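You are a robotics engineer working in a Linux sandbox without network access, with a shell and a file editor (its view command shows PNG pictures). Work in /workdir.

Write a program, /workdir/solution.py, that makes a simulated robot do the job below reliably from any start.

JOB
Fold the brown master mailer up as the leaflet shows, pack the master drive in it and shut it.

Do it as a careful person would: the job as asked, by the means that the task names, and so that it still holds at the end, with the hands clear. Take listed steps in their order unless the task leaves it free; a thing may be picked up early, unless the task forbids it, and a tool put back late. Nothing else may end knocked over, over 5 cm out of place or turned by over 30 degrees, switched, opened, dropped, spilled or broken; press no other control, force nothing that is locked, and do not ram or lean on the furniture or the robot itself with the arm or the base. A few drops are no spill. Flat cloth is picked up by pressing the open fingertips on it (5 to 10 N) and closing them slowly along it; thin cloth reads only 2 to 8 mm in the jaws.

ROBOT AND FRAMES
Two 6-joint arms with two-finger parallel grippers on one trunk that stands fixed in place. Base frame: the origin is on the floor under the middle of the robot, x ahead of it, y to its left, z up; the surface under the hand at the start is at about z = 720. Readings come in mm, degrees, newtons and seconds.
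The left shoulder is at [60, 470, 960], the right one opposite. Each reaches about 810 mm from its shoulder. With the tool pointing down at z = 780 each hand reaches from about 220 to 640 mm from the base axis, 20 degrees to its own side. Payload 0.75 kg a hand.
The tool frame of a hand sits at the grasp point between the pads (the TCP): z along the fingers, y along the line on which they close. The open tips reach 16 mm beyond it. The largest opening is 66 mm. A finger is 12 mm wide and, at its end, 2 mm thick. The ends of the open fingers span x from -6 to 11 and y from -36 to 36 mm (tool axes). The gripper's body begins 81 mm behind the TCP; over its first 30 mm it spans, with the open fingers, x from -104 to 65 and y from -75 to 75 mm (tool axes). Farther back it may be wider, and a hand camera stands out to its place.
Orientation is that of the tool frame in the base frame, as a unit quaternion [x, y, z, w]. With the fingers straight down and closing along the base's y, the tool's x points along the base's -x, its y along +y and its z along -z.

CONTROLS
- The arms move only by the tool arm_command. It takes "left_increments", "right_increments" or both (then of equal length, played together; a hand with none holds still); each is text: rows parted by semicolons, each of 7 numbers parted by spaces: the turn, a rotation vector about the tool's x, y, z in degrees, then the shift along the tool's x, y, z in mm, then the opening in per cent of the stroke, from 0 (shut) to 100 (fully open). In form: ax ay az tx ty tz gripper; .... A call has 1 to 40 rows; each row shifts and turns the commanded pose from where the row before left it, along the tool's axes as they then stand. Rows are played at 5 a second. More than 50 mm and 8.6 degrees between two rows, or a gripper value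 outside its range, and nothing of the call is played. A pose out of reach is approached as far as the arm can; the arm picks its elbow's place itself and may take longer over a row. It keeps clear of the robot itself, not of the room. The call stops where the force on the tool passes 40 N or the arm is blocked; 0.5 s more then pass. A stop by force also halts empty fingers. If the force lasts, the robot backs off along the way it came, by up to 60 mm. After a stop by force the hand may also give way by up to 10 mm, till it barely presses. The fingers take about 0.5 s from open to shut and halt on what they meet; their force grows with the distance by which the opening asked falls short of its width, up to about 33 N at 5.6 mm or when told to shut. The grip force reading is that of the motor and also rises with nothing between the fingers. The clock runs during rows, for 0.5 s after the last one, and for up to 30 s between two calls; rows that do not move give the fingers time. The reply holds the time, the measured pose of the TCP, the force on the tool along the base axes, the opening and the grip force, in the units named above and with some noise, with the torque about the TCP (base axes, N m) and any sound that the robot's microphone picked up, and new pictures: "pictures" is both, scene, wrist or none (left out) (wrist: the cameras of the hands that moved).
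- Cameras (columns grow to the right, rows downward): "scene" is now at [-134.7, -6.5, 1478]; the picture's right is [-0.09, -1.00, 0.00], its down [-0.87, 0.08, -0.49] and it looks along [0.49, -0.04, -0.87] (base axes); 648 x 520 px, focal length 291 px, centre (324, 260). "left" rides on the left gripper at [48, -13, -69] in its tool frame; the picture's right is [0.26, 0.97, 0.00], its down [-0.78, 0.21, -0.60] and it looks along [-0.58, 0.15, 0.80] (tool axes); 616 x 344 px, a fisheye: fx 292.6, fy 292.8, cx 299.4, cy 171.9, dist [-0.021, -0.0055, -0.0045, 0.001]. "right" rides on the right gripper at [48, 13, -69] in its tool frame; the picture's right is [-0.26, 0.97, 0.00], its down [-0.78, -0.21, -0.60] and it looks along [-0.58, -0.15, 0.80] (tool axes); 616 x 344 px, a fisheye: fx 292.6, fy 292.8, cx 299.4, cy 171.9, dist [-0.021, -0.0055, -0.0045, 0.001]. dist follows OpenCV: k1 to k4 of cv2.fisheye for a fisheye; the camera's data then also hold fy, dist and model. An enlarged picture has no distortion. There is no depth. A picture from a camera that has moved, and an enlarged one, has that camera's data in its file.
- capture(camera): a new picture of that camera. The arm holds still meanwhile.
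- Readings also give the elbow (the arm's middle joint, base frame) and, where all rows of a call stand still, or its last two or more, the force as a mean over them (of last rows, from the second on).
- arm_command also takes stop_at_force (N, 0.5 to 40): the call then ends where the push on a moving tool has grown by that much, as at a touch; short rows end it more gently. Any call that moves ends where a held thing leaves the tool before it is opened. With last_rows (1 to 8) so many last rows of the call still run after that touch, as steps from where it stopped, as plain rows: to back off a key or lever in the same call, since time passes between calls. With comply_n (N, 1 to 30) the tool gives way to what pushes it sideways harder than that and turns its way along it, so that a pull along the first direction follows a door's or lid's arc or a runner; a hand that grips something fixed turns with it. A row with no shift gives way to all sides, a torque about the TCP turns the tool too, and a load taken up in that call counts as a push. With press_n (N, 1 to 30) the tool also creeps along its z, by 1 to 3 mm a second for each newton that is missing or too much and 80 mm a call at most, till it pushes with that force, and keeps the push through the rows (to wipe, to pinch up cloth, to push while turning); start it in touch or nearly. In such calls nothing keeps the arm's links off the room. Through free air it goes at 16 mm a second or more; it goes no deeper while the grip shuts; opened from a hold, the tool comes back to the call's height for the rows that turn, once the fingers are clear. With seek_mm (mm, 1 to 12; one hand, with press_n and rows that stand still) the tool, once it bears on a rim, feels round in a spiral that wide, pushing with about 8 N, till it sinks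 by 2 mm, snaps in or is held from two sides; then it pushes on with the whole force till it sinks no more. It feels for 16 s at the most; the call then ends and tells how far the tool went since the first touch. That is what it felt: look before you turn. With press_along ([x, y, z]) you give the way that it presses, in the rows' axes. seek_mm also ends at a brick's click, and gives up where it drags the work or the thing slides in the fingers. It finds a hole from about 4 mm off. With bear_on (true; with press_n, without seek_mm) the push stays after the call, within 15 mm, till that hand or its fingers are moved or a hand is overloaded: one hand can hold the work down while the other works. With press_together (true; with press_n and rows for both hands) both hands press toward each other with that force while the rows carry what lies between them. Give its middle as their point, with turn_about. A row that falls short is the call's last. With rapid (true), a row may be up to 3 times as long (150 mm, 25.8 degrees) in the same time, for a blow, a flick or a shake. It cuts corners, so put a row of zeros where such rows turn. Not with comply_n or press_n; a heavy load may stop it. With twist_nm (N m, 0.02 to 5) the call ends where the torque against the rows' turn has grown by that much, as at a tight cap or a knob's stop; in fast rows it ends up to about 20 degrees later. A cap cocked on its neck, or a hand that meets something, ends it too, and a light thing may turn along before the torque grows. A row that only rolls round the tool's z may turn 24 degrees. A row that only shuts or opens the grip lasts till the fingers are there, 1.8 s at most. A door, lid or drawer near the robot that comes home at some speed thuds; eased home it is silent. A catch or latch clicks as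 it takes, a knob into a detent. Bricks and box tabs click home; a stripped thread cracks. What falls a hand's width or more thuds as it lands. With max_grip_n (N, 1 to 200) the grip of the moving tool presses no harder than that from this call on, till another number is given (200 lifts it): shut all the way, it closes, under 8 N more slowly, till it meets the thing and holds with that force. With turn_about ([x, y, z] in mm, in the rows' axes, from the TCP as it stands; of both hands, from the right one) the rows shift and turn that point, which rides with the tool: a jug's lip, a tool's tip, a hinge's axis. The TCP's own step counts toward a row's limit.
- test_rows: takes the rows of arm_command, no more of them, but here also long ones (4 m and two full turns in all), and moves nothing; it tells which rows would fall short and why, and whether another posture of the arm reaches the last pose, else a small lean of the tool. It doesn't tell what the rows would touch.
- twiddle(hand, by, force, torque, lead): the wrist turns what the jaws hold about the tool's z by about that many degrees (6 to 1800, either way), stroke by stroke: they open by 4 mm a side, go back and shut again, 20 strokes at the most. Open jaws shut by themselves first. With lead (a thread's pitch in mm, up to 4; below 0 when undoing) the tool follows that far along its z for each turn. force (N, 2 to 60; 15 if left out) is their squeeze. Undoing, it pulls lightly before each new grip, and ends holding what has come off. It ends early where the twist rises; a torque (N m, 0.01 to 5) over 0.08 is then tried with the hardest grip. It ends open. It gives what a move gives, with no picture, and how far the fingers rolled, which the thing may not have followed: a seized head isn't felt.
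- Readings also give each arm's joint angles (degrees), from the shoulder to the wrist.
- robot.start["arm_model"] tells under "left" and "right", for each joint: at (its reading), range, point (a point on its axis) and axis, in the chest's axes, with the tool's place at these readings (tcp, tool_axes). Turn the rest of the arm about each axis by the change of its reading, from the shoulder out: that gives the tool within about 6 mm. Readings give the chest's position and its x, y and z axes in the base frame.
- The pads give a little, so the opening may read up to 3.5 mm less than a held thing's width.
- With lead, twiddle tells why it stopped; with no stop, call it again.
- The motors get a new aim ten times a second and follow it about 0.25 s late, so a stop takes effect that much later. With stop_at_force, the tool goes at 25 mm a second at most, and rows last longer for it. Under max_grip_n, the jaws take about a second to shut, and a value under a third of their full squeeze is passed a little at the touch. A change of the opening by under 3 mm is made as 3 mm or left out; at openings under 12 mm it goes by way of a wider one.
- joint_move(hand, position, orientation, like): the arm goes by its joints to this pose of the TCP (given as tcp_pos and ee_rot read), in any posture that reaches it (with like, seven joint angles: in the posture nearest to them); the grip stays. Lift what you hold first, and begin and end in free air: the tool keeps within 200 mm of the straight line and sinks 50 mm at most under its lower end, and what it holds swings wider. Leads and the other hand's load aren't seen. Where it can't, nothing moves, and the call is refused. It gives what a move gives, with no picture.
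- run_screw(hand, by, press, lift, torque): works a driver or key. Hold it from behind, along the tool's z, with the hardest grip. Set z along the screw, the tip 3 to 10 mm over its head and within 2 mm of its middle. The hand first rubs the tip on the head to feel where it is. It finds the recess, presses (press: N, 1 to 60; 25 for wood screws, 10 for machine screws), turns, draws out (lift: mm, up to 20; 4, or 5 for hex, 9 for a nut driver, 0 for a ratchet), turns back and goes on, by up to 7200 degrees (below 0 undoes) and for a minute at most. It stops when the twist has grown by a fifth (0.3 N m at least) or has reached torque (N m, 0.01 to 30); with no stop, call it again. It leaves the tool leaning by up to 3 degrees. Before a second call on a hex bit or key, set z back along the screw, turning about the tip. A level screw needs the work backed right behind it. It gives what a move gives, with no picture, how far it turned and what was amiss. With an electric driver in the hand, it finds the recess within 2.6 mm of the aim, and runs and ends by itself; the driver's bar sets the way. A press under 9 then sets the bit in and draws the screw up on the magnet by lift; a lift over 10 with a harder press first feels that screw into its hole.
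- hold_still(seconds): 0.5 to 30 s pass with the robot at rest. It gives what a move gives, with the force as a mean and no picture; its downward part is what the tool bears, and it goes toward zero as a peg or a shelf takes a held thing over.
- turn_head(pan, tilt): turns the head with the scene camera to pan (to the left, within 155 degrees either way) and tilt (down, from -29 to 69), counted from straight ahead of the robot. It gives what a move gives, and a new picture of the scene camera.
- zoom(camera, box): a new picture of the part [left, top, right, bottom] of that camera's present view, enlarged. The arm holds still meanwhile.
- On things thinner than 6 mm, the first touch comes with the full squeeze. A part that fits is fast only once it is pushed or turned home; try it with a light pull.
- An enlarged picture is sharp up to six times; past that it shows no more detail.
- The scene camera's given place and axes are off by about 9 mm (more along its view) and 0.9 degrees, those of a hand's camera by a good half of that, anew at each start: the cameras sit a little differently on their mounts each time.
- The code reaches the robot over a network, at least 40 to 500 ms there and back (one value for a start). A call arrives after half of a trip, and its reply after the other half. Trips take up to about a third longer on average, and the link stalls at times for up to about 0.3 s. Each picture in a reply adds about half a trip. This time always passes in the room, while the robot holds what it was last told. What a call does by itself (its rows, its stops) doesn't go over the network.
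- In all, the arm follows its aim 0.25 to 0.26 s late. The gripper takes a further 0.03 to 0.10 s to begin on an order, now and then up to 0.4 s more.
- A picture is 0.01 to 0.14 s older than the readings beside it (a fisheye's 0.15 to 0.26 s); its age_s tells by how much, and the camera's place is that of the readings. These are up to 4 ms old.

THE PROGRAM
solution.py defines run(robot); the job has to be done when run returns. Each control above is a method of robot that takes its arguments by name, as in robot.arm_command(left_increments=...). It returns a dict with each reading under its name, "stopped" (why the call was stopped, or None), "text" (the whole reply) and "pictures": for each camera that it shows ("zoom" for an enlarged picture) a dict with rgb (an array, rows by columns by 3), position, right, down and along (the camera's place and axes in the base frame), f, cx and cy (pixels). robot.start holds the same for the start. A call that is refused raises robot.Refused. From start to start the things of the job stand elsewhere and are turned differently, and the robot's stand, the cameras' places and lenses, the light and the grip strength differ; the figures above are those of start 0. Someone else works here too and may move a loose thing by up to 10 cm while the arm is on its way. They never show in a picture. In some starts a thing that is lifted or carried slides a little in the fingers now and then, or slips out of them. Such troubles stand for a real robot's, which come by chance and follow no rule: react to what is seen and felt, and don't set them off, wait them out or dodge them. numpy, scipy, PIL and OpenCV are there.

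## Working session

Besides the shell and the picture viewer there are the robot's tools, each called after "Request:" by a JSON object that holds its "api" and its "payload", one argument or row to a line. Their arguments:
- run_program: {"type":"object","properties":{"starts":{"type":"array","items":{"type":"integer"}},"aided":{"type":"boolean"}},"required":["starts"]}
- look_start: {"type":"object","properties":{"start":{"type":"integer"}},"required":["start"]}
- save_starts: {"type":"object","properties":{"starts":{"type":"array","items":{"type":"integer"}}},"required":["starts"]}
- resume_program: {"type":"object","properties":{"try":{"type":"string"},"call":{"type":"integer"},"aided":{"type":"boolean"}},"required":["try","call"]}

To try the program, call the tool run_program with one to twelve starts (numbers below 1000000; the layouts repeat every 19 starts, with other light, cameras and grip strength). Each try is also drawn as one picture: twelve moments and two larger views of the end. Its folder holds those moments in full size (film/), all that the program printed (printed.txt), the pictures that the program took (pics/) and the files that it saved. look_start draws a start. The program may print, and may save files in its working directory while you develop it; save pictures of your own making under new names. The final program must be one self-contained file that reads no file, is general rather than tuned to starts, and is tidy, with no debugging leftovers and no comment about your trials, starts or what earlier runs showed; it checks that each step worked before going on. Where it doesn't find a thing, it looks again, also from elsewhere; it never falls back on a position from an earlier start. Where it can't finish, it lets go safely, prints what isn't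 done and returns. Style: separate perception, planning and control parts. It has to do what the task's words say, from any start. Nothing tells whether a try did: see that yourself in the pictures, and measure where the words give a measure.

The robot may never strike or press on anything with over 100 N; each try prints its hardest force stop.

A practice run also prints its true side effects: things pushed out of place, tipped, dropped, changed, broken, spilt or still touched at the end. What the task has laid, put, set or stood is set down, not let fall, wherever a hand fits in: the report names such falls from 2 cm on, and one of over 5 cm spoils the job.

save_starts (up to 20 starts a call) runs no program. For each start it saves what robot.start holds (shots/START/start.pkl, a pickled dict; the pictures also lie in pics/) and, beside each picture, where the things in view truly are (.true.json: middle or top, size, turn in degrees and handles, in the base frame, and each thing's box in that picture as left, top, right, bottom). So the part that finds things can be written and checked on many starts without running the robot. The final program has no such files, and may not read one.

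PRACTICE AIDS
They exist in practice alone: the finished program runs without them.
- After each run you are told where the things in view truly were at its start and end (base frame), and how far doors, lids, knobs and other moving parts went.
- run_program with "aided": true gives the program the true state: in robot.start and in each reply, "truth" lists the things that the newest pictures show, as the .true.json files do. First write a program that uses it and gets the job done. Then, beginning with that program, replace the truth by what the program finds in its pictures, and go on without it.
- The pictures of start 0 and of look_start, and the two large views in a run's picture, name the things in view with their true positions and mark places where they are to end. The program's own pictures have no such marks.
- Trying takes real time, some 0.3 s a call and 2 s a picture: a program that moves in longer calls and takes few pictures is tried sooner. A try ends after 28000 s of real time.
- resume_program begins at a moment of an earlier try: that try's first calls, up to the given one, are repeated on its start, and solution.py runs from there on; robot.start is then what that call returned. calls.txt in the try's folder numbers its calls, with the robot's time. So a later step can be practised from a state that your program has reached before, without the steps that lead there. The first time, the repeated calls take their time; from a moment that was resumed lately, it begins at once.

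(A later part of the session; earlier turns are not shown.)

View /workdir/runs/042_start46/film.png

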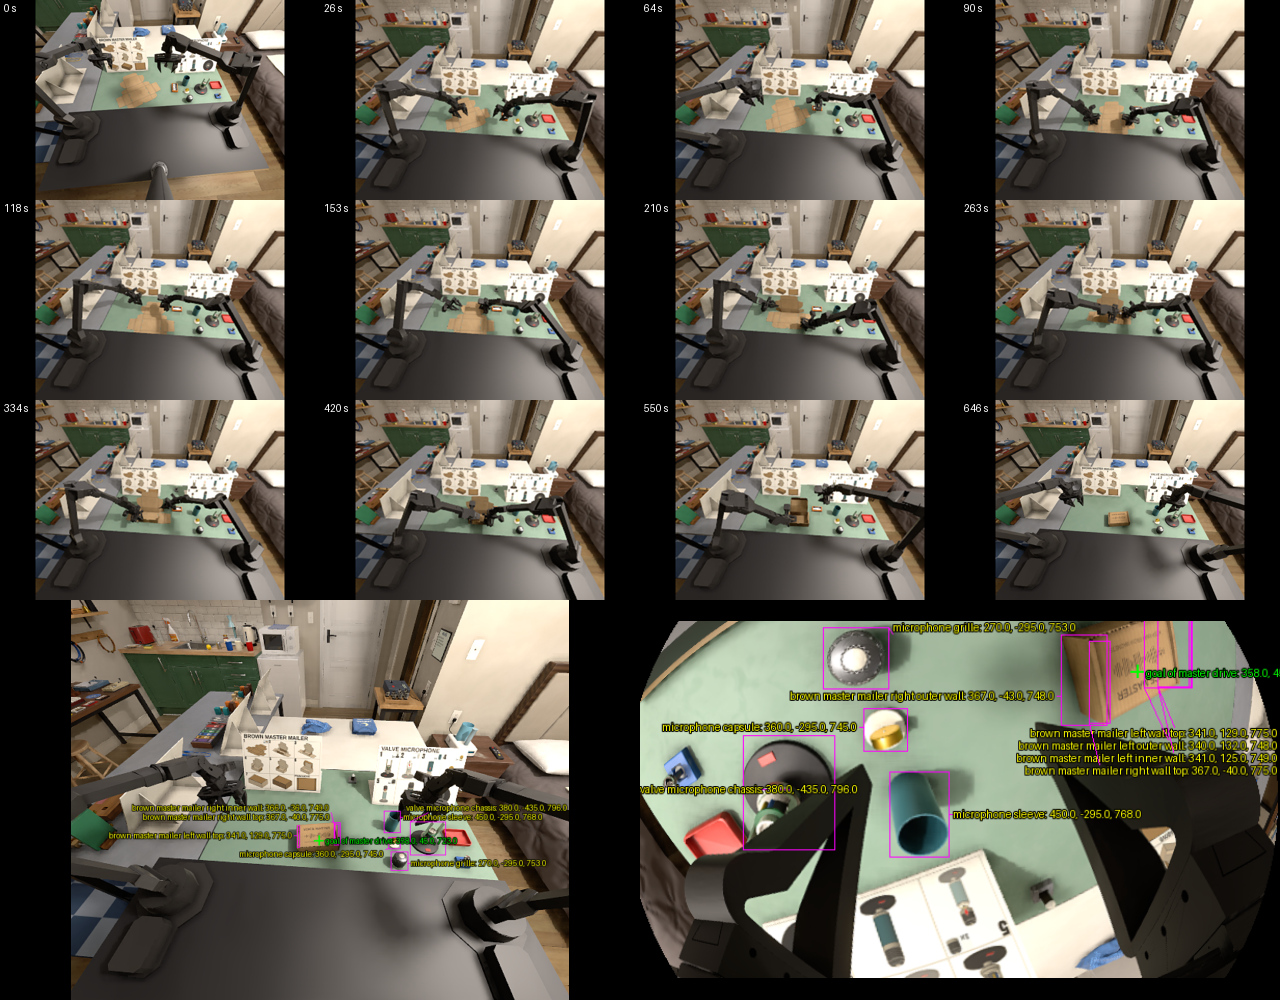

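```bash
cd /workdir; wc -l src/*.py; cat src/a_math.py src/b_model.py src/c_arm.py
```

```text
  122 src/a_math.py
   81 src/b_model.py
   93 src/c_arm.py
  438 src/d_see.py
  344 src/e_plan.py
  157 src/f_rig.py
  532 src/g_job.py
 1767 total
"""Fold the roll-end mailer, pack the drive in it and shut it.

Parts: geometry and models, perception, planning (tool paths) and control.
Lengths are in mm, angles in degrees and forces in newtons.
"""
import copy
import itertools
import re

import cv2
import numpy as np
from scipy.ndimage import map_coordinates
from scipy.spatial.transform import Rotation

# ======================================================================
# Geometry
# ======================================================================

TABLE_Z = 720.0
UP = np.array([0.0, 0.0, 1.0])
LEFT, RIGHT = -1, 1


class Trouble(Exception):
    """A step could not be done."""


def require(condition, problem):
    if not condition:
        raise Trouble(problem)


def steps(first, last, size):
    return np.linspace(first, last, max(1, int(np.ceil(abs(last - first) / size))) + 1)


def sind(a):
    return np.sin(np.radians(a))


def cosd(a):
    return np.cos(np.radians(a))


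def unit(v):
    v = np.asarray(v, float)
    return v / np.linalg.norm(v)


def at_most(v, length):
    return v * length / max(length, np.linalg.norm(v))


def cross(a, b):
    return np.array([a[1] * b[2] - a[2] * b[1], a[2] * b[0] - a[0] * b[2], a[0] * b[1] - a[1] * b[0]])


def wrap(angle, period=360.0):
    return (angle + period / 2) % period - period / 2


def frame(rot=np.eye(3), pos=(0, 0, 0)):
    out = np.eye(4)
    out[:3, :3], out[:3, 3] = rot, pos
    return out


def shift(*pos):
    return frame(pos=pos)


def turn(axis, angle, about=(0, 0, 0)):
    """Turn by an angle about a unit axis through a point."""
    x, y, z = axis
    skew = np.array([[0, -z, y], [z, 0, -x], [-y, x, 0]], float)
    rot = np.eye(3) + sind(angle) * skew + (1 - cosd(angle)) * skew @ skew
    return frame(rot, about - rot @ about)


def inverse(pose):
    return frame(pose[:3, :3].T, -pose[:3, :3].T @ pose[:3, 3])


def apply(pose, points):
    return np.asarray(points, float) @ pose[:3, :3].T + pose[:3, 3]


def rotvec(rot):
    return np.degrees(Rotation.from_matrix(rot).as_rotvec())


def spin(vector):
    return Rotation.from_rotvec(np.radians(vector)).as_matrix()


def on_table(x, y, yaw):
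    return shift(x, y, TABLE_Z) @ turn(UP, yaw)


def yaw_of(pose):
    return np.degrees(np.arctan2(pose[1, 0], pose[0, 0]))


def part_way(start, goal, part):
    """A pose on the table, between two others."""
    x, y = start[:2, 3] + (goal[:2, 3] - start[:2, 3]) * part
    return on_table(x, y, yaw_of(start) + yaw_of(inverse(start) @ goal) * part)


def near(pose, other, distance, angle):
    between = inverse(pose) @ other
    return np.linalg.norm(between[:3, 3]) < distance and abs(yaw_of(between)) < angle


def block(xs, ys, zs):
    return np.array(list(itertools.product(xs, ys, zs)), float)


def filled(corners):
    """The corners of a convex solid, and points between them."""
    return np.vstack([(corners[:, None] * part + corners * (1 - part)).reshape(-1, 3) for part in (0.25, 0.5)])


# ======================================================================
# The mailer and the drive: u runs to the right, v towards the lid, z up from the table
# ======================================================================

CARD = 3.0
MID = CARD / 2
HALF_LENGTH, HALF_WIDTH, WALL = 88.3, 56.5, 53.0
LID_HINGE, TUCK_HINGE, TUCK_END = 109.6, 219.2, 266.0
EAR_HINGE, WING_HINGE, WING_EDGE, SIDE_EDGE = 84.8, 77.0, 119.5, 197.0
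TOP_HINGE, INNER_HINGE = 141.2, 148.1
FRONT, BACK = -1, 1
EAR = {FRONT: "front ear", BACK: "back ear"}
DRIVE = np.vstack([block((-43, 43), (-22, 22), (5, 16)) + 5 * unit(outward)
                   for outward in block(*[(-1, 0, 1)] * 3) if outward.any()])
CUT_EDGES = {"front": block(steps(-82, 82, 2), [-109.5], [MID]),
             **{(EAR[FRONT], side): block(side * steps(94, 112, 1), [-106.5], [MID]) for side in (LEFT, RIGHT)}}


def mirrored(outline):
    return [(-u, v) for u, v in reversed(outline)]


def whole(half):
    return half + mirrored(half)


def make_panels():
    """Panel name -> (parent, point on its crease, outward direction, outline in the flat blank)."""
    panels = {
        "base": (None, None, None, whole([(88.3, -56.5), (88.3, 56.5)])),
        "front": ("base", (0, -HALF_WIDTH), (0, -1),
                  whole([(0.1, -99), (5, -100.5), (8.6, -104), (10.2, -109.5), (84.8, -109.5), (84.8, -56.5)])),
        "back": ("base", (0, HALF_WIDTH), (0, 1), whole([(84.8, 56.5), (84.8, 109.6)])),
        "lid": ("back", (0, LID_HINGE), (0, 1), whole([(77, 109.6), (77, 219.2)])),
        "tuck": ("lid", (0, TUCK_HINGE), (0, 1),
                 whole([(71.5, 219.2), (71.5, 245), (69, 254), (62, 262), (52, 266)])),
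    }
    ear = [(84.8, 59.6), (132, 59.6), (135.6, 63), (135.6, 91.5), (111, 105.8), (84.8, 107.5)]
    right_half = {
        "back ear": ("back", EAR_HINGE, ear),
        "front ear": ("front", EAR_HINGE, [(u, -v) for u, v in reversed(ear)]),
        "outer": ("base", HALF_LENGTH, [(88.3, -58), (141.2, -58), (141.2, 58), (88.3, 58)]),
        "top": ("outer", TOP_HINGE, [(141.2, -54.5), (148.1, -54.5), (148.1, 54.5), (141.2, 54.5)]),
        "inner": ("top", INNER_HINGE, [(148.1, -54.5), (197, -51.3), (197, 51.3), (148.1, 54.5)]),
        "wing": ("lid", WING_HINGE, [(77, 113), (88, 114.5), (101, 128), (111, 142.5), (119.5, 158.5),
                                     (119.5, 198), (77, 213)]),
    }
    for side in (LEFT, RIGHT):
        for name, (parent, hinge, outline) in right_half.items():
            parent = (parent, side) if parent in right_half else parent
            panels[name, side] = (parent, (side * hinge, 0), (side, 0), outline if side > 0 else mirrored(outline))
    return panels


PANELS = make_panels()


def panel_pose(name, angles):
    """Takes points of the flat blank to where they lie at these crease angles."""
    parent, hinge, outward, _ = PANELS[name]
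    if parent is None:
        return np.eye(4)
    fold = turn((outward[1], -outward[0], 0), angles.get(name, 0.0), np.array([*hinge, MID]))
    return panel_pose(parent, angles) @ fold


def panel_point(name, angles, u, v, z=0.0):
    return apply(panel_pose(name, angles), (u, v, z))


def slab(outline, low, high):
    return np.array([(u, v, z) for z in (low, high) for u, v in outline], float)


SLABS = {name: slab(panel[3], 0, CARD) for name, panel in PANELS.items()}


def mailer_solids(pose, angles):
    return [apply(pose @ panel_pose(name, angles), corners) for name, corners in SLABS.items()]


# ======================================================================
# The arms
# ======================================================================

HAND = {LEFT: "left", RIGHT: "right"}
TIP = np.array([3.0, 0.0, 16.0])
STROKE = 66.0
JOINTS = [0, 1, 3, 4, 5, 6]
STIFFNESS = np.radians([80, 265, 227, 60, 100, 30]) * 1000  # N mm per degree
BENCH = on_table(380, 30, -90)  # the middle of the space that both hands reach, with axes like the mailer's
PLATFORM = block((60, 178), (-380, 380), (760, 833))
HAND_BODY = [block((-27, 27), (-76, 76), (-102, -72)), block((-30, 30), (-30, 30), (-230, -100)),
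             block((-115, -25), (-24, 24), (-144, -97)), block((25, 66), (-22, 22), (-93, -62))]
FINGER_SECTIONS = [(16, (-2, 8), (0, 1.5)), (-20, (-15, 15.3), (4, 18)), (-75, (-26, 35), (5, 32))]


def hand_solids(gap):
    """Convex parts of a hand in its tool frame; the first two are the fingertips."""
    return [np.vstack([block(xs, finger * (np.array(ys) + gap / 2), [z]) for z, xs, ys in FINGER_SECTIONS[i:i + 2]])
            for i in (0, 1) for finger in (1, -1)] + HAND_BODY


OPEN_HAND = np.unique(np.vstack([filled(part) for part in hand_solids(STROKE)]), axis=0)


class Kinematics:
    """Forward and inverse kinematics of one arm, from the robot's own arm model."""

    def __init__(self, model, chest):
        self.home = np.array(model["at"])[JOINTS]
        self.points = np.array(model["point"])[JOINTS] + chest
        self.axes = np.array([unit(model["axis"][j]) for j in JOINTS])
        self.limits = np.array(model["range"])[JOINTS]
        left, _, right = np.linalg.svd(np.array(model["tool_axes"]).T)
        self.tool = frame(left @ right, np.array(model["tcp"]) + chest)

    def corrected(self, offsets):
        """The same arm, with joints that truly stand by these angles beyond their readings."""
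        arm = copy.copy(self)
        arm.home = self.home - offsets
        return arm

    def chain(self, q):
        """The tool's pose, and each joint's axis and a point on it."""
        pose, axes, points = np.eye(4), [], []
        for axis, point, angle in zip(self.axes, self.points, q - self.home):
            axes.append(pose[:3, :3] @ axis)
            points.append(apply(pose, point))
            pose = pose @ turn(axis, angle, point)
        return pose @ self.tool, np.array(axes), np.array(points)

    def solve(self, goal, q):
        """Joint angles for a tool pose, next to q, and the distance by which they miss it."""
        q = np.array(q, float)
        for _ in range(60):
            pose, axes, points = self.chain(q)
            error = np.r_[goal[:3, 3] - pose[:3, 3], 200 * np.radians(rotvec(goal[:3, :3] @ pose[:3, :3].T))]
            if np.abs(error).max() < 0.01:
                break
            jacobian = np.vstack([np.cross(axes, pose[:3, 3] - points).T, 200 * axes.T])
            step = np.degrees(np.linalg.solve(jacobian.T @ jacobian + 4 * np.eye(6), jacobian.T @ error))
            q += step * min(1.0, 17 / np.abs(step).max())
        return q, np.abs(error).max()

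    def follow(self, goal, q):
        """Joint angles for a tool pose, next to q, and whether the arm can take them."""
        q, miss = self.solve(goal, q)
        low, high = self.limits.T
        return q, miss < 0.5 and q[2] > 8 and (q > low + 2).all() and (q < high - 2).all()

    def posture(self, goal):
        """Joint angles for a tool pose with the wrist bent down, and whether the arm can take them."""
        for roll in (0, 120, -120):
            q = self.solve(goal, (40, 35, 85, 20, 65, roll))[0]
            q, fits = self.follow(goal, np.r_[q[:5], wrap(q[5])])
            if fits and q[4] > 0:
                return q, True
        return q, False

    def droop(self, q):
        """Per joint: how far it sags under the arm's weight, and half the width of its friction band."""
        pose, axes, points = self.chain(q)
        mass = [0.7 * points[4] + 0.3 * pose[:3, 3] if j < 3 else pose[:3, 3] for j in range(6)]
        lever = np.array([cross(mass[j] - points[j], (0, 0, -1)) @ axes[j] for j in range(6)])
        sag = np.array([0, lever[1] / 453, lever[2] / 541, 0.04 + 0.0038 * lever[3], -0.03, 0.04])
        band = np.array([0.13, abs(lever[1]) / 579, abs(lever[2]) / 541, 0.32, 0.22, 0.22])
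        return sag, band

    def give(self, q, force, at):
        """How far each joint gives way when a point of the tool pushes with this force."""
        pose, axes, points = self.chain(q)
        return np.cross(axes, apply(pose, at) - points) @ force / STIFFNESS
```

```bash
cd /workdir; cat src/d_see.py
```

```text
# ======================================================================
# Perception: fitting the models to pictures of the scene camera
# ======================================================================


def ramp(value, low, high):
    return np.clip((value - low) / (high - low), 0, 1)


def sample(image, pixels):
    return map_coordinates(image, [pixels[..., 1], pixels[..., 0]], order=1)


def square(size):
    return np.ones((int(size) | 1,) * 2, np.uint8)


def painted(shape, solids_in_pixels):
    mask = np.zeros(shape, np.uint8)
    for corners in solids_in_pixels:
        cv2.fillConvexPoly(mask, cv2.convexHull(np.round(corners * 16).astype(np.int32)), 1, shift=4)
    return mask


class View:
    """A picture. `mount` corrects the camera's given pose, and `screens` are solids that hide the work."""

    def __init__(self, picture, mount, screens=()):
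        self.given = frame(np.column_stack([picture[k] for k in ("right", "down", "along")]), picture["position"])
        self.pose = self.given @ mount
        self.focal, self.centre = picture["f"], np.array([picture["cx"], picture["cy"]]) - 0.5
        rgb = cv2.GaussianBlur(picture["rgb"].astype(np.float32), (0, 0), 0.8)
        red, green, blue = np.log(rgb + 6).transpose(2, 0, 1)
        self.light, self.warmth, self.redness = rgb.max(axis=2), red - blue, red - green
        hidden = painted(self.light.shape, map(self.project, screens))
        self.open = 1 - cv2.dilate(hidden, square(self.focal / 100))

    def project(self, points):
        seen = apply(np.linalg.inv(self.pose), points)
        return seen[..., :2] / seen[..., 2:] * self.focal + self.centre

    def rays(self, pixels):
        """A far point on the line of sight of each pixel."""
        return apply(self.pose, 1000 * np.column_stack([(pixels - self.centre) / self.focal, np.ones(len(pixels))]))

    def scale(self, point):
        """Pixels per mm at a point."""
        return self.focal / ((point - self.pose[:3, 3]) @ self.pose[:3, 2])

    def roughness(self, points):
        """How much the brightness varies within 2 mm of each point."""
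        spread = cv2.morphologyEx(np.log(self.light + 10), cv2.MORPH_GRADIENT, square(4 * self.scale(points[0])))
        return sample(spread * self.open, self.project(points))

    def from_above(self, image, corner, shape, step, z=TABLE_Z):
        """The image laid onto a level plane; rows run along x and columns along y."""
        grid = np.stack(np.mgrid[:shape[0], :shape[1]], axis=-1) * step + corner
        pixels = self.project(np.dstack([grid, np.full(shape, z)])).astype(np.float32)
        return cv2.remap(image.astype(np.float32), pixels[..., 0], pixels[..., 1], cv2.INTER_LINEAR)

    def onto_plane(self, points, z=TABLE_Z):
        """Where the lines of sight through points meet a level plane."""
        eye = self.pose[:3, 3]
        return (eye + (points - eye) * (z - eye[2]) / (points[..., 2:] - eye[2]))[..., :2]


class Palette:
    """Colours are told apart relative to the mat's, which shows the light and the camera's cast.

    Evidence for a thing is an image with 1 on it, -1 beside it and 0 where that cannot be told.
    """

    def __init__(self, view):
        light, warmth, redness = (view.from_above(image, (260, -250), (75, 150), 4).ravel()
                                  for image in (view.light, view.warmth, view.redness))
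        lit = light > 0.5 * np.percentile(light, 75)
        mat = lit & (redness < np.percentile(redness[lit], 20) + 0.08)
        self.light, self.warmth, self.redness = (np.median(v[mat]) for v in (light, warmth, redness))

    def shares(self, view):
        """How surely each pixel is lit, shows the mat, is at least as warm as card, and is more vivid than card."""
        light, warmth, redness = view.light / self.light, view.warmth - self.warmth, view.redness - self.redness
        lit = ramp(light, 0.2, 0.42)
        warm = np.minimum(ramp(redness, 0.1, 0.26), ramp(warmth - 0.36 * (1 - lit), 0.12, 0.36))
        vivid = ramp(redness - 0.3 * (1 - ramp(light, 0.3, 0.8)), 0.42, 0.58)
        return lit, 1 - ramp(redness, 0.05, 0.15), warm, vivid

    def card(self, view):
        lit, mat, warm, vivid = self.shares(view)
        return (warm * (1 - vivid) - (1 - warm) * np.maximum(lit, mat)) * view.open

    def drive(self, view):
        """The orange case; its black and white label counts neither way."""
        _, mat, warm, vivid = self.shares(view)
        yellow = ramp(view.warmth - view.redness - (self.warmth - self.redness), 0.05, 0.25)
        return (vivid * yellow - mat - warm * (1 - vivid)) * view.open

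    def not_mat(self, view):
        return (np.abs(view.redness - self.redness) > 0.11) | (view.light < 0.25 * self.light)


def outline_samples(view, solids, spacing=5):
    """Samples along the silhouette of convex solids: weights on their corners, and outward normals."""
    pixels = [view.project(corners) for corners in solids]
    mask, flat = painted(view.light.shape, pixels), np.vstack(pixels)
    weights, normals, first = [], [], 0
    for corners in pixels:
        hull = first + cv2.convexHull(corners.astype(np.float32), returnPoints=False).ravel()
        for a, b in zip(hull, np.roll(hull, -1)):
            along = flat[b] - flat[a]
            for part in np.arange(spacing / 2, np.linalg.norm(along), spacing) / np.linalg.norm(along):
                weights.append(np.zeros(len(flat)))
                weights[-1][[a, b]] = 1 - part, part
                normals.append(unit((along[1], -along[0])))
        first += len(corners)
    weights, normals = np.array(weights), np.array(normals)
    spots = weights @ flat
    free = sum(sample(mask.astype(float), spots + away * normals) for away in (2.5, 5)) < 0.5
    free &= ((spots > 3) & (spots < np.array(mask.shape[::-1]) - 4)).all(axis=1)
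    return weights[free], normals[free]


def find_steps(evidence, spots, normals, reach, margin):
    """Along each normal, where the evidence turns from inside to outside, and whether that is clear."""
    offsets = np.arange(-reach - margin, reach + margin + 0.1, 0.5)
    profiles = sample(evidence, spots[:, None] + offsets[:, None] * normals[:, None])
    size = int(2 * margin)
    sums = np.cumsum(profiles + 0.15 * (1 - np.abs(profiles)), axis=1)
    inside, outside = sums[:, size:-size] - sums[:, :-2 * size], sums[:, size:-size] - sums[:, 2 * size:]
    best = (inside + outside - 0.02 * np.abs(offsets[size:-size])).argmax(axis=1)
    rows = np.arange(len(spots))
    return offsets[size + best] + 0.25, (inside[rows, best] > 0.35 * size) & (outside[rows, best] > 0.5 * size)


def solve(misses, x, spread, tolerance):
    """Robust least squares for an x that is expected near 0."""
    for _ in range(4):
        miss = misses(x)
        slopes = np.column_stack([(misses(x + 0.01 * step) - miss) / 0.01 for step in np.diag(spread)])
        weighted = slopes.T / (1 + (miss / tolerance) ** 2)
        x = x - np.linalg.solve(weighted @ slopes + np.eye(len(x)), weighted @ miss + x / spread) * spread
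    return x


def fit_outline(view, evidence, build, spread, reaches, margin=5):
    """Fit build(x), a list of convex solids, to the edges in the evidence; x starts at 0 and has a known spread.

    Gives x, and the share of the visible outline that is found where it is then expected.
    """
    x, spread = np.zeros(len(spread)), np.array(spread, float)
    scale = view.scale(build(x)[0][0])
    for reach in reaches:
        weights, normals = outline_samples(view, build(x))
        spots = weights @ view.project(np.vstack(build(x)))
        visible = sample(view.open, spots) > 0
        offsets, clear = find_steps(evidence, spots, normals, reach * scale, margin * scale)
        weights, normals, found = weights[clear], normals[clear], (spots + offsets[:, None] * normals)[clear]

        def misses(x):
            return ((weights @ view.project(np.vstack(build(x))) - found) * normals).sum(axis=1) / scale

        x = solve(misses, x, spread, max(1, reach / 3))
    return x, (np.abs(misses(x)) < 2.5).sum() / max(20, visible.sum())


def search(view, evidence, solids, pose, reach, turns, step=4):
    """The place and turn, near a pose on the table, at which solids in that pose's frame cover the evidence best."""
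    shadows = [[view.onto_plane(apply(pose @ turn(UP, angle), corners)) for corners in solids] for angle in turns]
    points = np.vstack([np.vstack(shadow) for shadow in shadows])
    corner, shape = points.min(axis=0) - 16, tuple((np.ptp(points, axis=0) + 32).astype(int) // step)
    slack = int(reach / step)
    ground = view.from_above(evidence, corner - slack * step, tuple(np.add(shape, 2 * slack)), step)
    best = (-np.inf, pose)
    for angle, shadow in zip(turns, shadows):
        inside = painted(shape, [(spots - corner)[:, ::-1] / step for spots in shadow])
        template = 2.0 * inside - cv2.dilate(inside, square(7))
        scores = cv2.matchTemplate(ground, template.astype(np.float32), cv2.TM_CCORR) / np.abs(template).sum()
        by = (np.array(np.unravel_index(scores.argmax(), scores.shape)) - slack) * step
        if scores.max() > best[0]:
            best = scores.max(), shift(*by, 0) @ pose @ turn(UP, angle)
    return best[1]


def coverage(view, evidence, solids):
    """The evidence that solids cover, in square mm."""
    return (evidence * painted(evidence.shape, map(view.project, solids))).sum() / view.scale(solids[0][0]) ** 2


def nudged(pose, x):
    return pose @ shift(x[0], x[1], 0) @ turn(UP, x[2])


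def find_fingers(view, tool, reach):
    """Look for the dark tips of an open hand, near where `tool` puts them.

    For each that shows: a point in the tool frame, its pixel, and a weight for misses in pixels.
    """
    solids, scale = hand_solids(STROKE), view.scale(tool[:3, 3])
    weights, normals = outline_samples(view, [apply(tool, part) for part in solids], 2)
    points, light = weights @ np.vstack(solids), np.log(view.light + 8)
    shifts = block(*[steps(-reach * scale, reach * scale, reach / 24)] * 2, [0])[:, :2]
    found = []
    for finger in (0, 1):
        tip = (weights[:, 8 * finger:8 * finger + 8].sum(axis=1) > 0.5) & (points[:, 2] > -14)
        firmness = normals[tip].T @ normals[tip]
        if (points[tip, 2] > 10).sum() < 6 or np.linalg.eigvalsh(firmness)[0] < 3:
            continue
        spots, outward = view.project(apply(tool, points[tip])) + shifts[:, None], 1.5 * scale * normals[tip]
        contrast = sample(light, spots + outward) - sample(light, spots - outward)
        scores = np.clip(contrast, -0.2, 0.5).mean(axis=1)
        if scores.max() > 0.4:
            best = (scores + 0.1 * contrast.mean(axis=1)).argmax()
            point = points[tip].mean(axis=0)
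            found.append((point, view.project(apply(tool, point)) + shifts[best],
                          np.linalg.cholesky(3 * firmness / tip.sum()).T / scale))
    return found


class Calibration:
    """Finds the joints' offsets, and what is left of the camera's error, from sights of the fingers and touches."""

    SPREAD = np.array([1, 1, 1, 1.5, 1.5, 4] * 2 + [8, 8, 0.8, 3])

    def __init__(self, arms, camera):
        self.arms, self.camera = arms, camera
        self.x = np.zeros(len(self.SPREAD))
        self.sights, self.touches = [], []

    @staticmethod
    def offsets(x, side):
        return x[:6] if side == LEFT else x[6:12]

    def camera_move(self, x):
        return shift(*(x[15] * self.camera[:3, 2] + (x[12], x[13], 0))) @ turn(UP, x[14], BENCH[:3, 3])

    def tool(self, x, side, q):
        return self.arms[side].chain(q + self.offsets(x, side))[0]

    def tool_as_seen(self, x, side, q):
        return inverse(self.camera_move(x)) @ self.tool(x, side, q)

    def fit(self, reach):
        """Gives the fewest fingertips of one hand that agree with the result."""
        found = [(side, q, view, *finger) for side, q, view in self.sights
                 for finger in find_fingers(view, self.tool_as_seen(self.x, side, q), reach)]
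        tips = np.vstack(hand_solids(0)[:2])

        def sight_misses(x):
            return np.reshape([weight @ (view.project(apply(self.tool_as_seen(x, side, q), point)) - pixel)
                               for side, q, view, point, pixel, weight in found], (-1, 2))

        def misses(x):
            heights = [apply(self.tool(x, side, q), tips)[:, 2].min() - z for side, q, z in self.touches]
            return np.r_[sight_misses(x).ravel(), heights]

        for tolerance in (reach / 2, reach / 5, 2):
            self.x = solve(misses, self.x, self.SPREAD, tolerance)
        agreeing = [sight[0] for sight, miss in zip(found, sight_misses(self.x)) if np.linalg.norm(miss) < 3]
        return min(map(agreeing.count, HAND))


class Eyes:
    """Keeps the mailer's pose and crease angles up to date, finds the drive and knows where other things stand."""

    GAZES = [(4, 47, 0), (-16, 52, -200), (24, 43, 200)]  # pan, tilt, and how far left of the bench to search

    def __init__(self, robot, screens):
        self.robot, self.screens = robot, screens
        self.levelling = self.mount = np.eye(4)
        self.gaze = self.whole = self.view = self.palette = self.pose = self.surroundings = None
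        self.clutter = []
        self.angles = {name: 0.0 for name in PANELS if name != "base"}
        self.expected = {}

    # ---- Pictures

    def looking_round(self, find, problem):
        """What find() gives from the usual gaze or, failing that, from another."""
        for gaze in self.GAZES:
            if gaze != self.gaze:
                self.whole = self.robot.turn_head(pan=gaze[0], tilt=gaze[1])["pictures"]["scene"]
                self.gaze = gaze
            found = find()
            if found is not None:
                return found
        raise Trouble(problem)

    @property
    def camera(self):
        return View(self.whole, self.mount)

    @property
    def focus(self):
        return shift(0, self.gaze[2], 0) @ BENCH

    def move_camera(self, move):
        """Take the levelled camera to be off by this move in the base frame."""
        given = self.camera.given
        self.mount = np.linalg.inv(given) @ move @ given @ self.levelling

    def picture(self, points, border):
        """An enlarged picture that holds these points, with a border round them."""
        camera, points = self.camera, np.atleast_2d(points)
        size, pixels = np.array(camera.light.shape[::-1]), camera.project(points)
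        wanted = np.ptp(pixels, axis=0) + 2 * border * camera.scale(points[0])
        half = min((wanted / size).max(), 1) * size / 2
        middle = np.clip((pixels.min(axis=0) + pixels.max(axis=0)) / 2, half, size - half)
        reply = self.robot.zoom(camera="scene", box=np.r_[middle - half, middle + half].round().astype(int).tolist())
        return View(reply["pictures"]["zoom"], self.mount, [PLATFORM, *self.clutter, *self.screens()])

    def overview(self):
        return self.picture(self.focus[:3, 3], 380)

    # ---- The first look

    def survey(self):
        """Find the flat blank. As it lies on the table, it also shows the camera's height and tilt."""
        self.levelling = self.mount = np.eye(4)
        self.clutter = []
        lying = self.looking_round(self.find_blank, "the flat mailer is not in sight")
        eye = self.camera.pose[:3, 3]
        level = frame(spin(np.degrees(cross(lying[:3, 2], UP))))
        level[:3, 3] = eye - apply(level, eye)
        level = shift(0, 0, TABLE_Z - apply(level @ lying, (0, 70, 0))[2]) @ level
        self.move_camera(level)
        self.levelling = self.mount
        self.pose = on_table(*(level @ lying)[:2, 3], yaw_of(lying))

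    def find_blank(self):
        view = self.overview()
        self.palette = Palette(view)
        flat, guess = mailer_solids(np.eye(4), {}), shift(-50, 80, 0) @ self.focus
        pose = search(view, self.palette.card(view), flat, guess, 260, range(-90, 91, 5))
        middle = apply(pose, (0, 70, 0))
        view = self.picture(middle, 210)
        evidence = self.palette.card(view)
        pose = search(view, evidence, flat, pose, 20, range(-4, 5, 2))

        def moved(x):
            return shift(*(middle + x[:3])) @ frame(spin(x[3:])) @ shift(*-middle) @ pose

        x, share = fit_outline(view, evidence, lambda x: mailer_solids(moved(x), {}),
                               [10, 10, 12, 0.7, 0.7, 2], (10, 6, 4, 3))
        return moved(x) if share > 0.5 else None

    def note_surroundings(self):
        """Note where other things stand, and screen off those of the card's colour, such as the leaflet's drawings."""
        own = [apply(self.find_drive(), DRIVE), *mailer_solids(self.pose, self.angles)]
        view = self.overview()
        rest = (cv2.dilate(painted(view.light.shape, map(view.project, own)), square(15)) == 0) & (view.open > 0)
        brown, other = (cv2.morphologyEx(np.uint8(mask & rest), cv2.MORPH_OPEN, square(5))
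                        for mask in (self.palette.card(view) > 0, self.palette.not_mat(view)))
        self.surroundings = view, cv2.dilate(other, square(15))
        self.clutter = [view.rays(cv2.convexHull(contour)[:, 0])
                        for contour in cv2.findContours(brown, cv2.RETR_EXTERNAL, cv2.CHAIN_APPROX_SIMPLE)[0]]

    def crowding(self, points):
        """How many of these points may lie in some other thing, which would hide them and the table under them."""
        view, things = self.surroundings
        feet = points * (1, 1, 0) + TABLE_Z * UP
        return int((sample(things, view.project(points)) & sample(things, view.project(feet))).sum())

    # ---- The mailer

    def expect(self, angles):
        """Name the creases that are about to be worked, and the angles that they should then rest at."""
        self.expected.update(angles)

    def look(self):
        self.pose, self.angles, self.view = self.looking_round(self.find_mailer, "the mailer is not clearly seen")
        self.expected = {}

    def find_mailer(self):
        fits = [self.track(self.pose)]
        if fits[0][0] < 0.7:
            view = self.overview()
            solids = mailer_solids(np.eye(4), {**self.angles, **self.expected})
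            fits.append(self.track(search(view, self.palette.card(view), solids, self.pose, 160, range(-60, 61, 5))))
        share, *found = max(fits, key=lambda fit: fit[0])
        return found if share > 0.5 else None

    def track(self, pose):
        """Fit the mailer near a pose. Gives the share of its outline that fits, its pose and angles, and the view."""

        def done_by(part):
            return {name: old + (self.expected.get(name, old) - old) * part for name, old in self.angles.items()}

        view = self.picture(np.vstack(mailer_solids(pose, done_by(0)) + mailer_solids(pose, done_by(1))), 45)
        evidence = self.palette.card(view)
        pose = search(view, evidence, mailer_solids(np.eye(4), done_by(1)), pose, 32, range(-9, 10, 3))
        guess = done_by(max(steps(0, 1.2, 0.1), key=lambda part: coverage(
            view, evidence, mailer_solids(pose, done_by(part))) - 150 * abs(part - 1)))
        loose = {("outer", LEFT): 1.5, ("outer", RIGHT): 1.5, "back": 5, "lid": 5} if guess["back"] > 10 else {}
        loose.update({name: 6 for name in self.expected})

        def bent(x):
            return {**guess, **{name: guess[name] + by for name, by in zip(loose, x[3:])}}

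        x, share = fit_outline(view, evidence, lambda x: mailer_solids(nudged(pose, x), bent(x)),
                               [6, 6, 3, *loose.values()], (10, 6, 3))
        return share, nudged(pose, x), bent(x), view

    def measure_by_edge(self, name):
        """The angle of a panel that stands before the rest of the card, from the flutes that show in its cut edge."""
        self.angles[name] = max(steps(-21, 120, 3), key=lambda angle: self.view.roughness(
            apply(self.pose @ panel_pose(name, {**self.angles, name: angle}), CUT_EDGES[name])).mean())

    def top_is_even(self):
        """Whether the lid lies level up to the front wall: no edge or crease crosses it, beside its print."""
        strips = [block(steps(u - 4, u + 4, 2), steps(-42, 42, 1), [WALL + CARD]) for u in (-64, 64)]
        return min(self.view.roughness(apply(self.pose, strip)).reshape(5, -1).mean(axis=0).max()
                   for strip in strips) < 0.25

    # ---- The drive

    def drive_near(self, guess, height=0.0):
        """The drive's pose if it lies near a guess, at that height above the table."""
        view = self.picture(guess[:3, 3], 130)
        raised = [corners for corners in mailer_solids(self.pose, self.angles) if corners[:, 2].max() > TABLE_Z + 20]
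        evidence, solid = self.palette.drive(view), DRIVE + height * UP
        hidden = painted(evidence.shape, map(view.project, raised)) & (evidence < 0)
        evidence, view.open = evidence * (1 - hidden), view.open * (1 - hidden)
        pose = search(view, evidence, [solid], guess, 40, range(-30, 31, 6), 2)
        x, share = fit_outline(view, evidence, lambda x: [apply(nudged(pose, x), solid)], [4, 4, 5], (6, 3), 3)
        return nudged(pose, x) if share > 0.4 else None

    def find_drive(self):
        def find():
            view = self.overview()
            return self.drive_near(search(view, self.palette.drive(view), [DRIVE], self.focus, 400, range(0, 180, 10)))

        return self.looking_round(find, "the drive is not in sight")

    def drive_is_inside(self):
        drive = self.drive_near(self.pose, CARD)
        return drive is not None and (np.abs(apply(inverse(self.pose) @ drive, DRIVE)[:, :2]) < (83, 58)).all()
```

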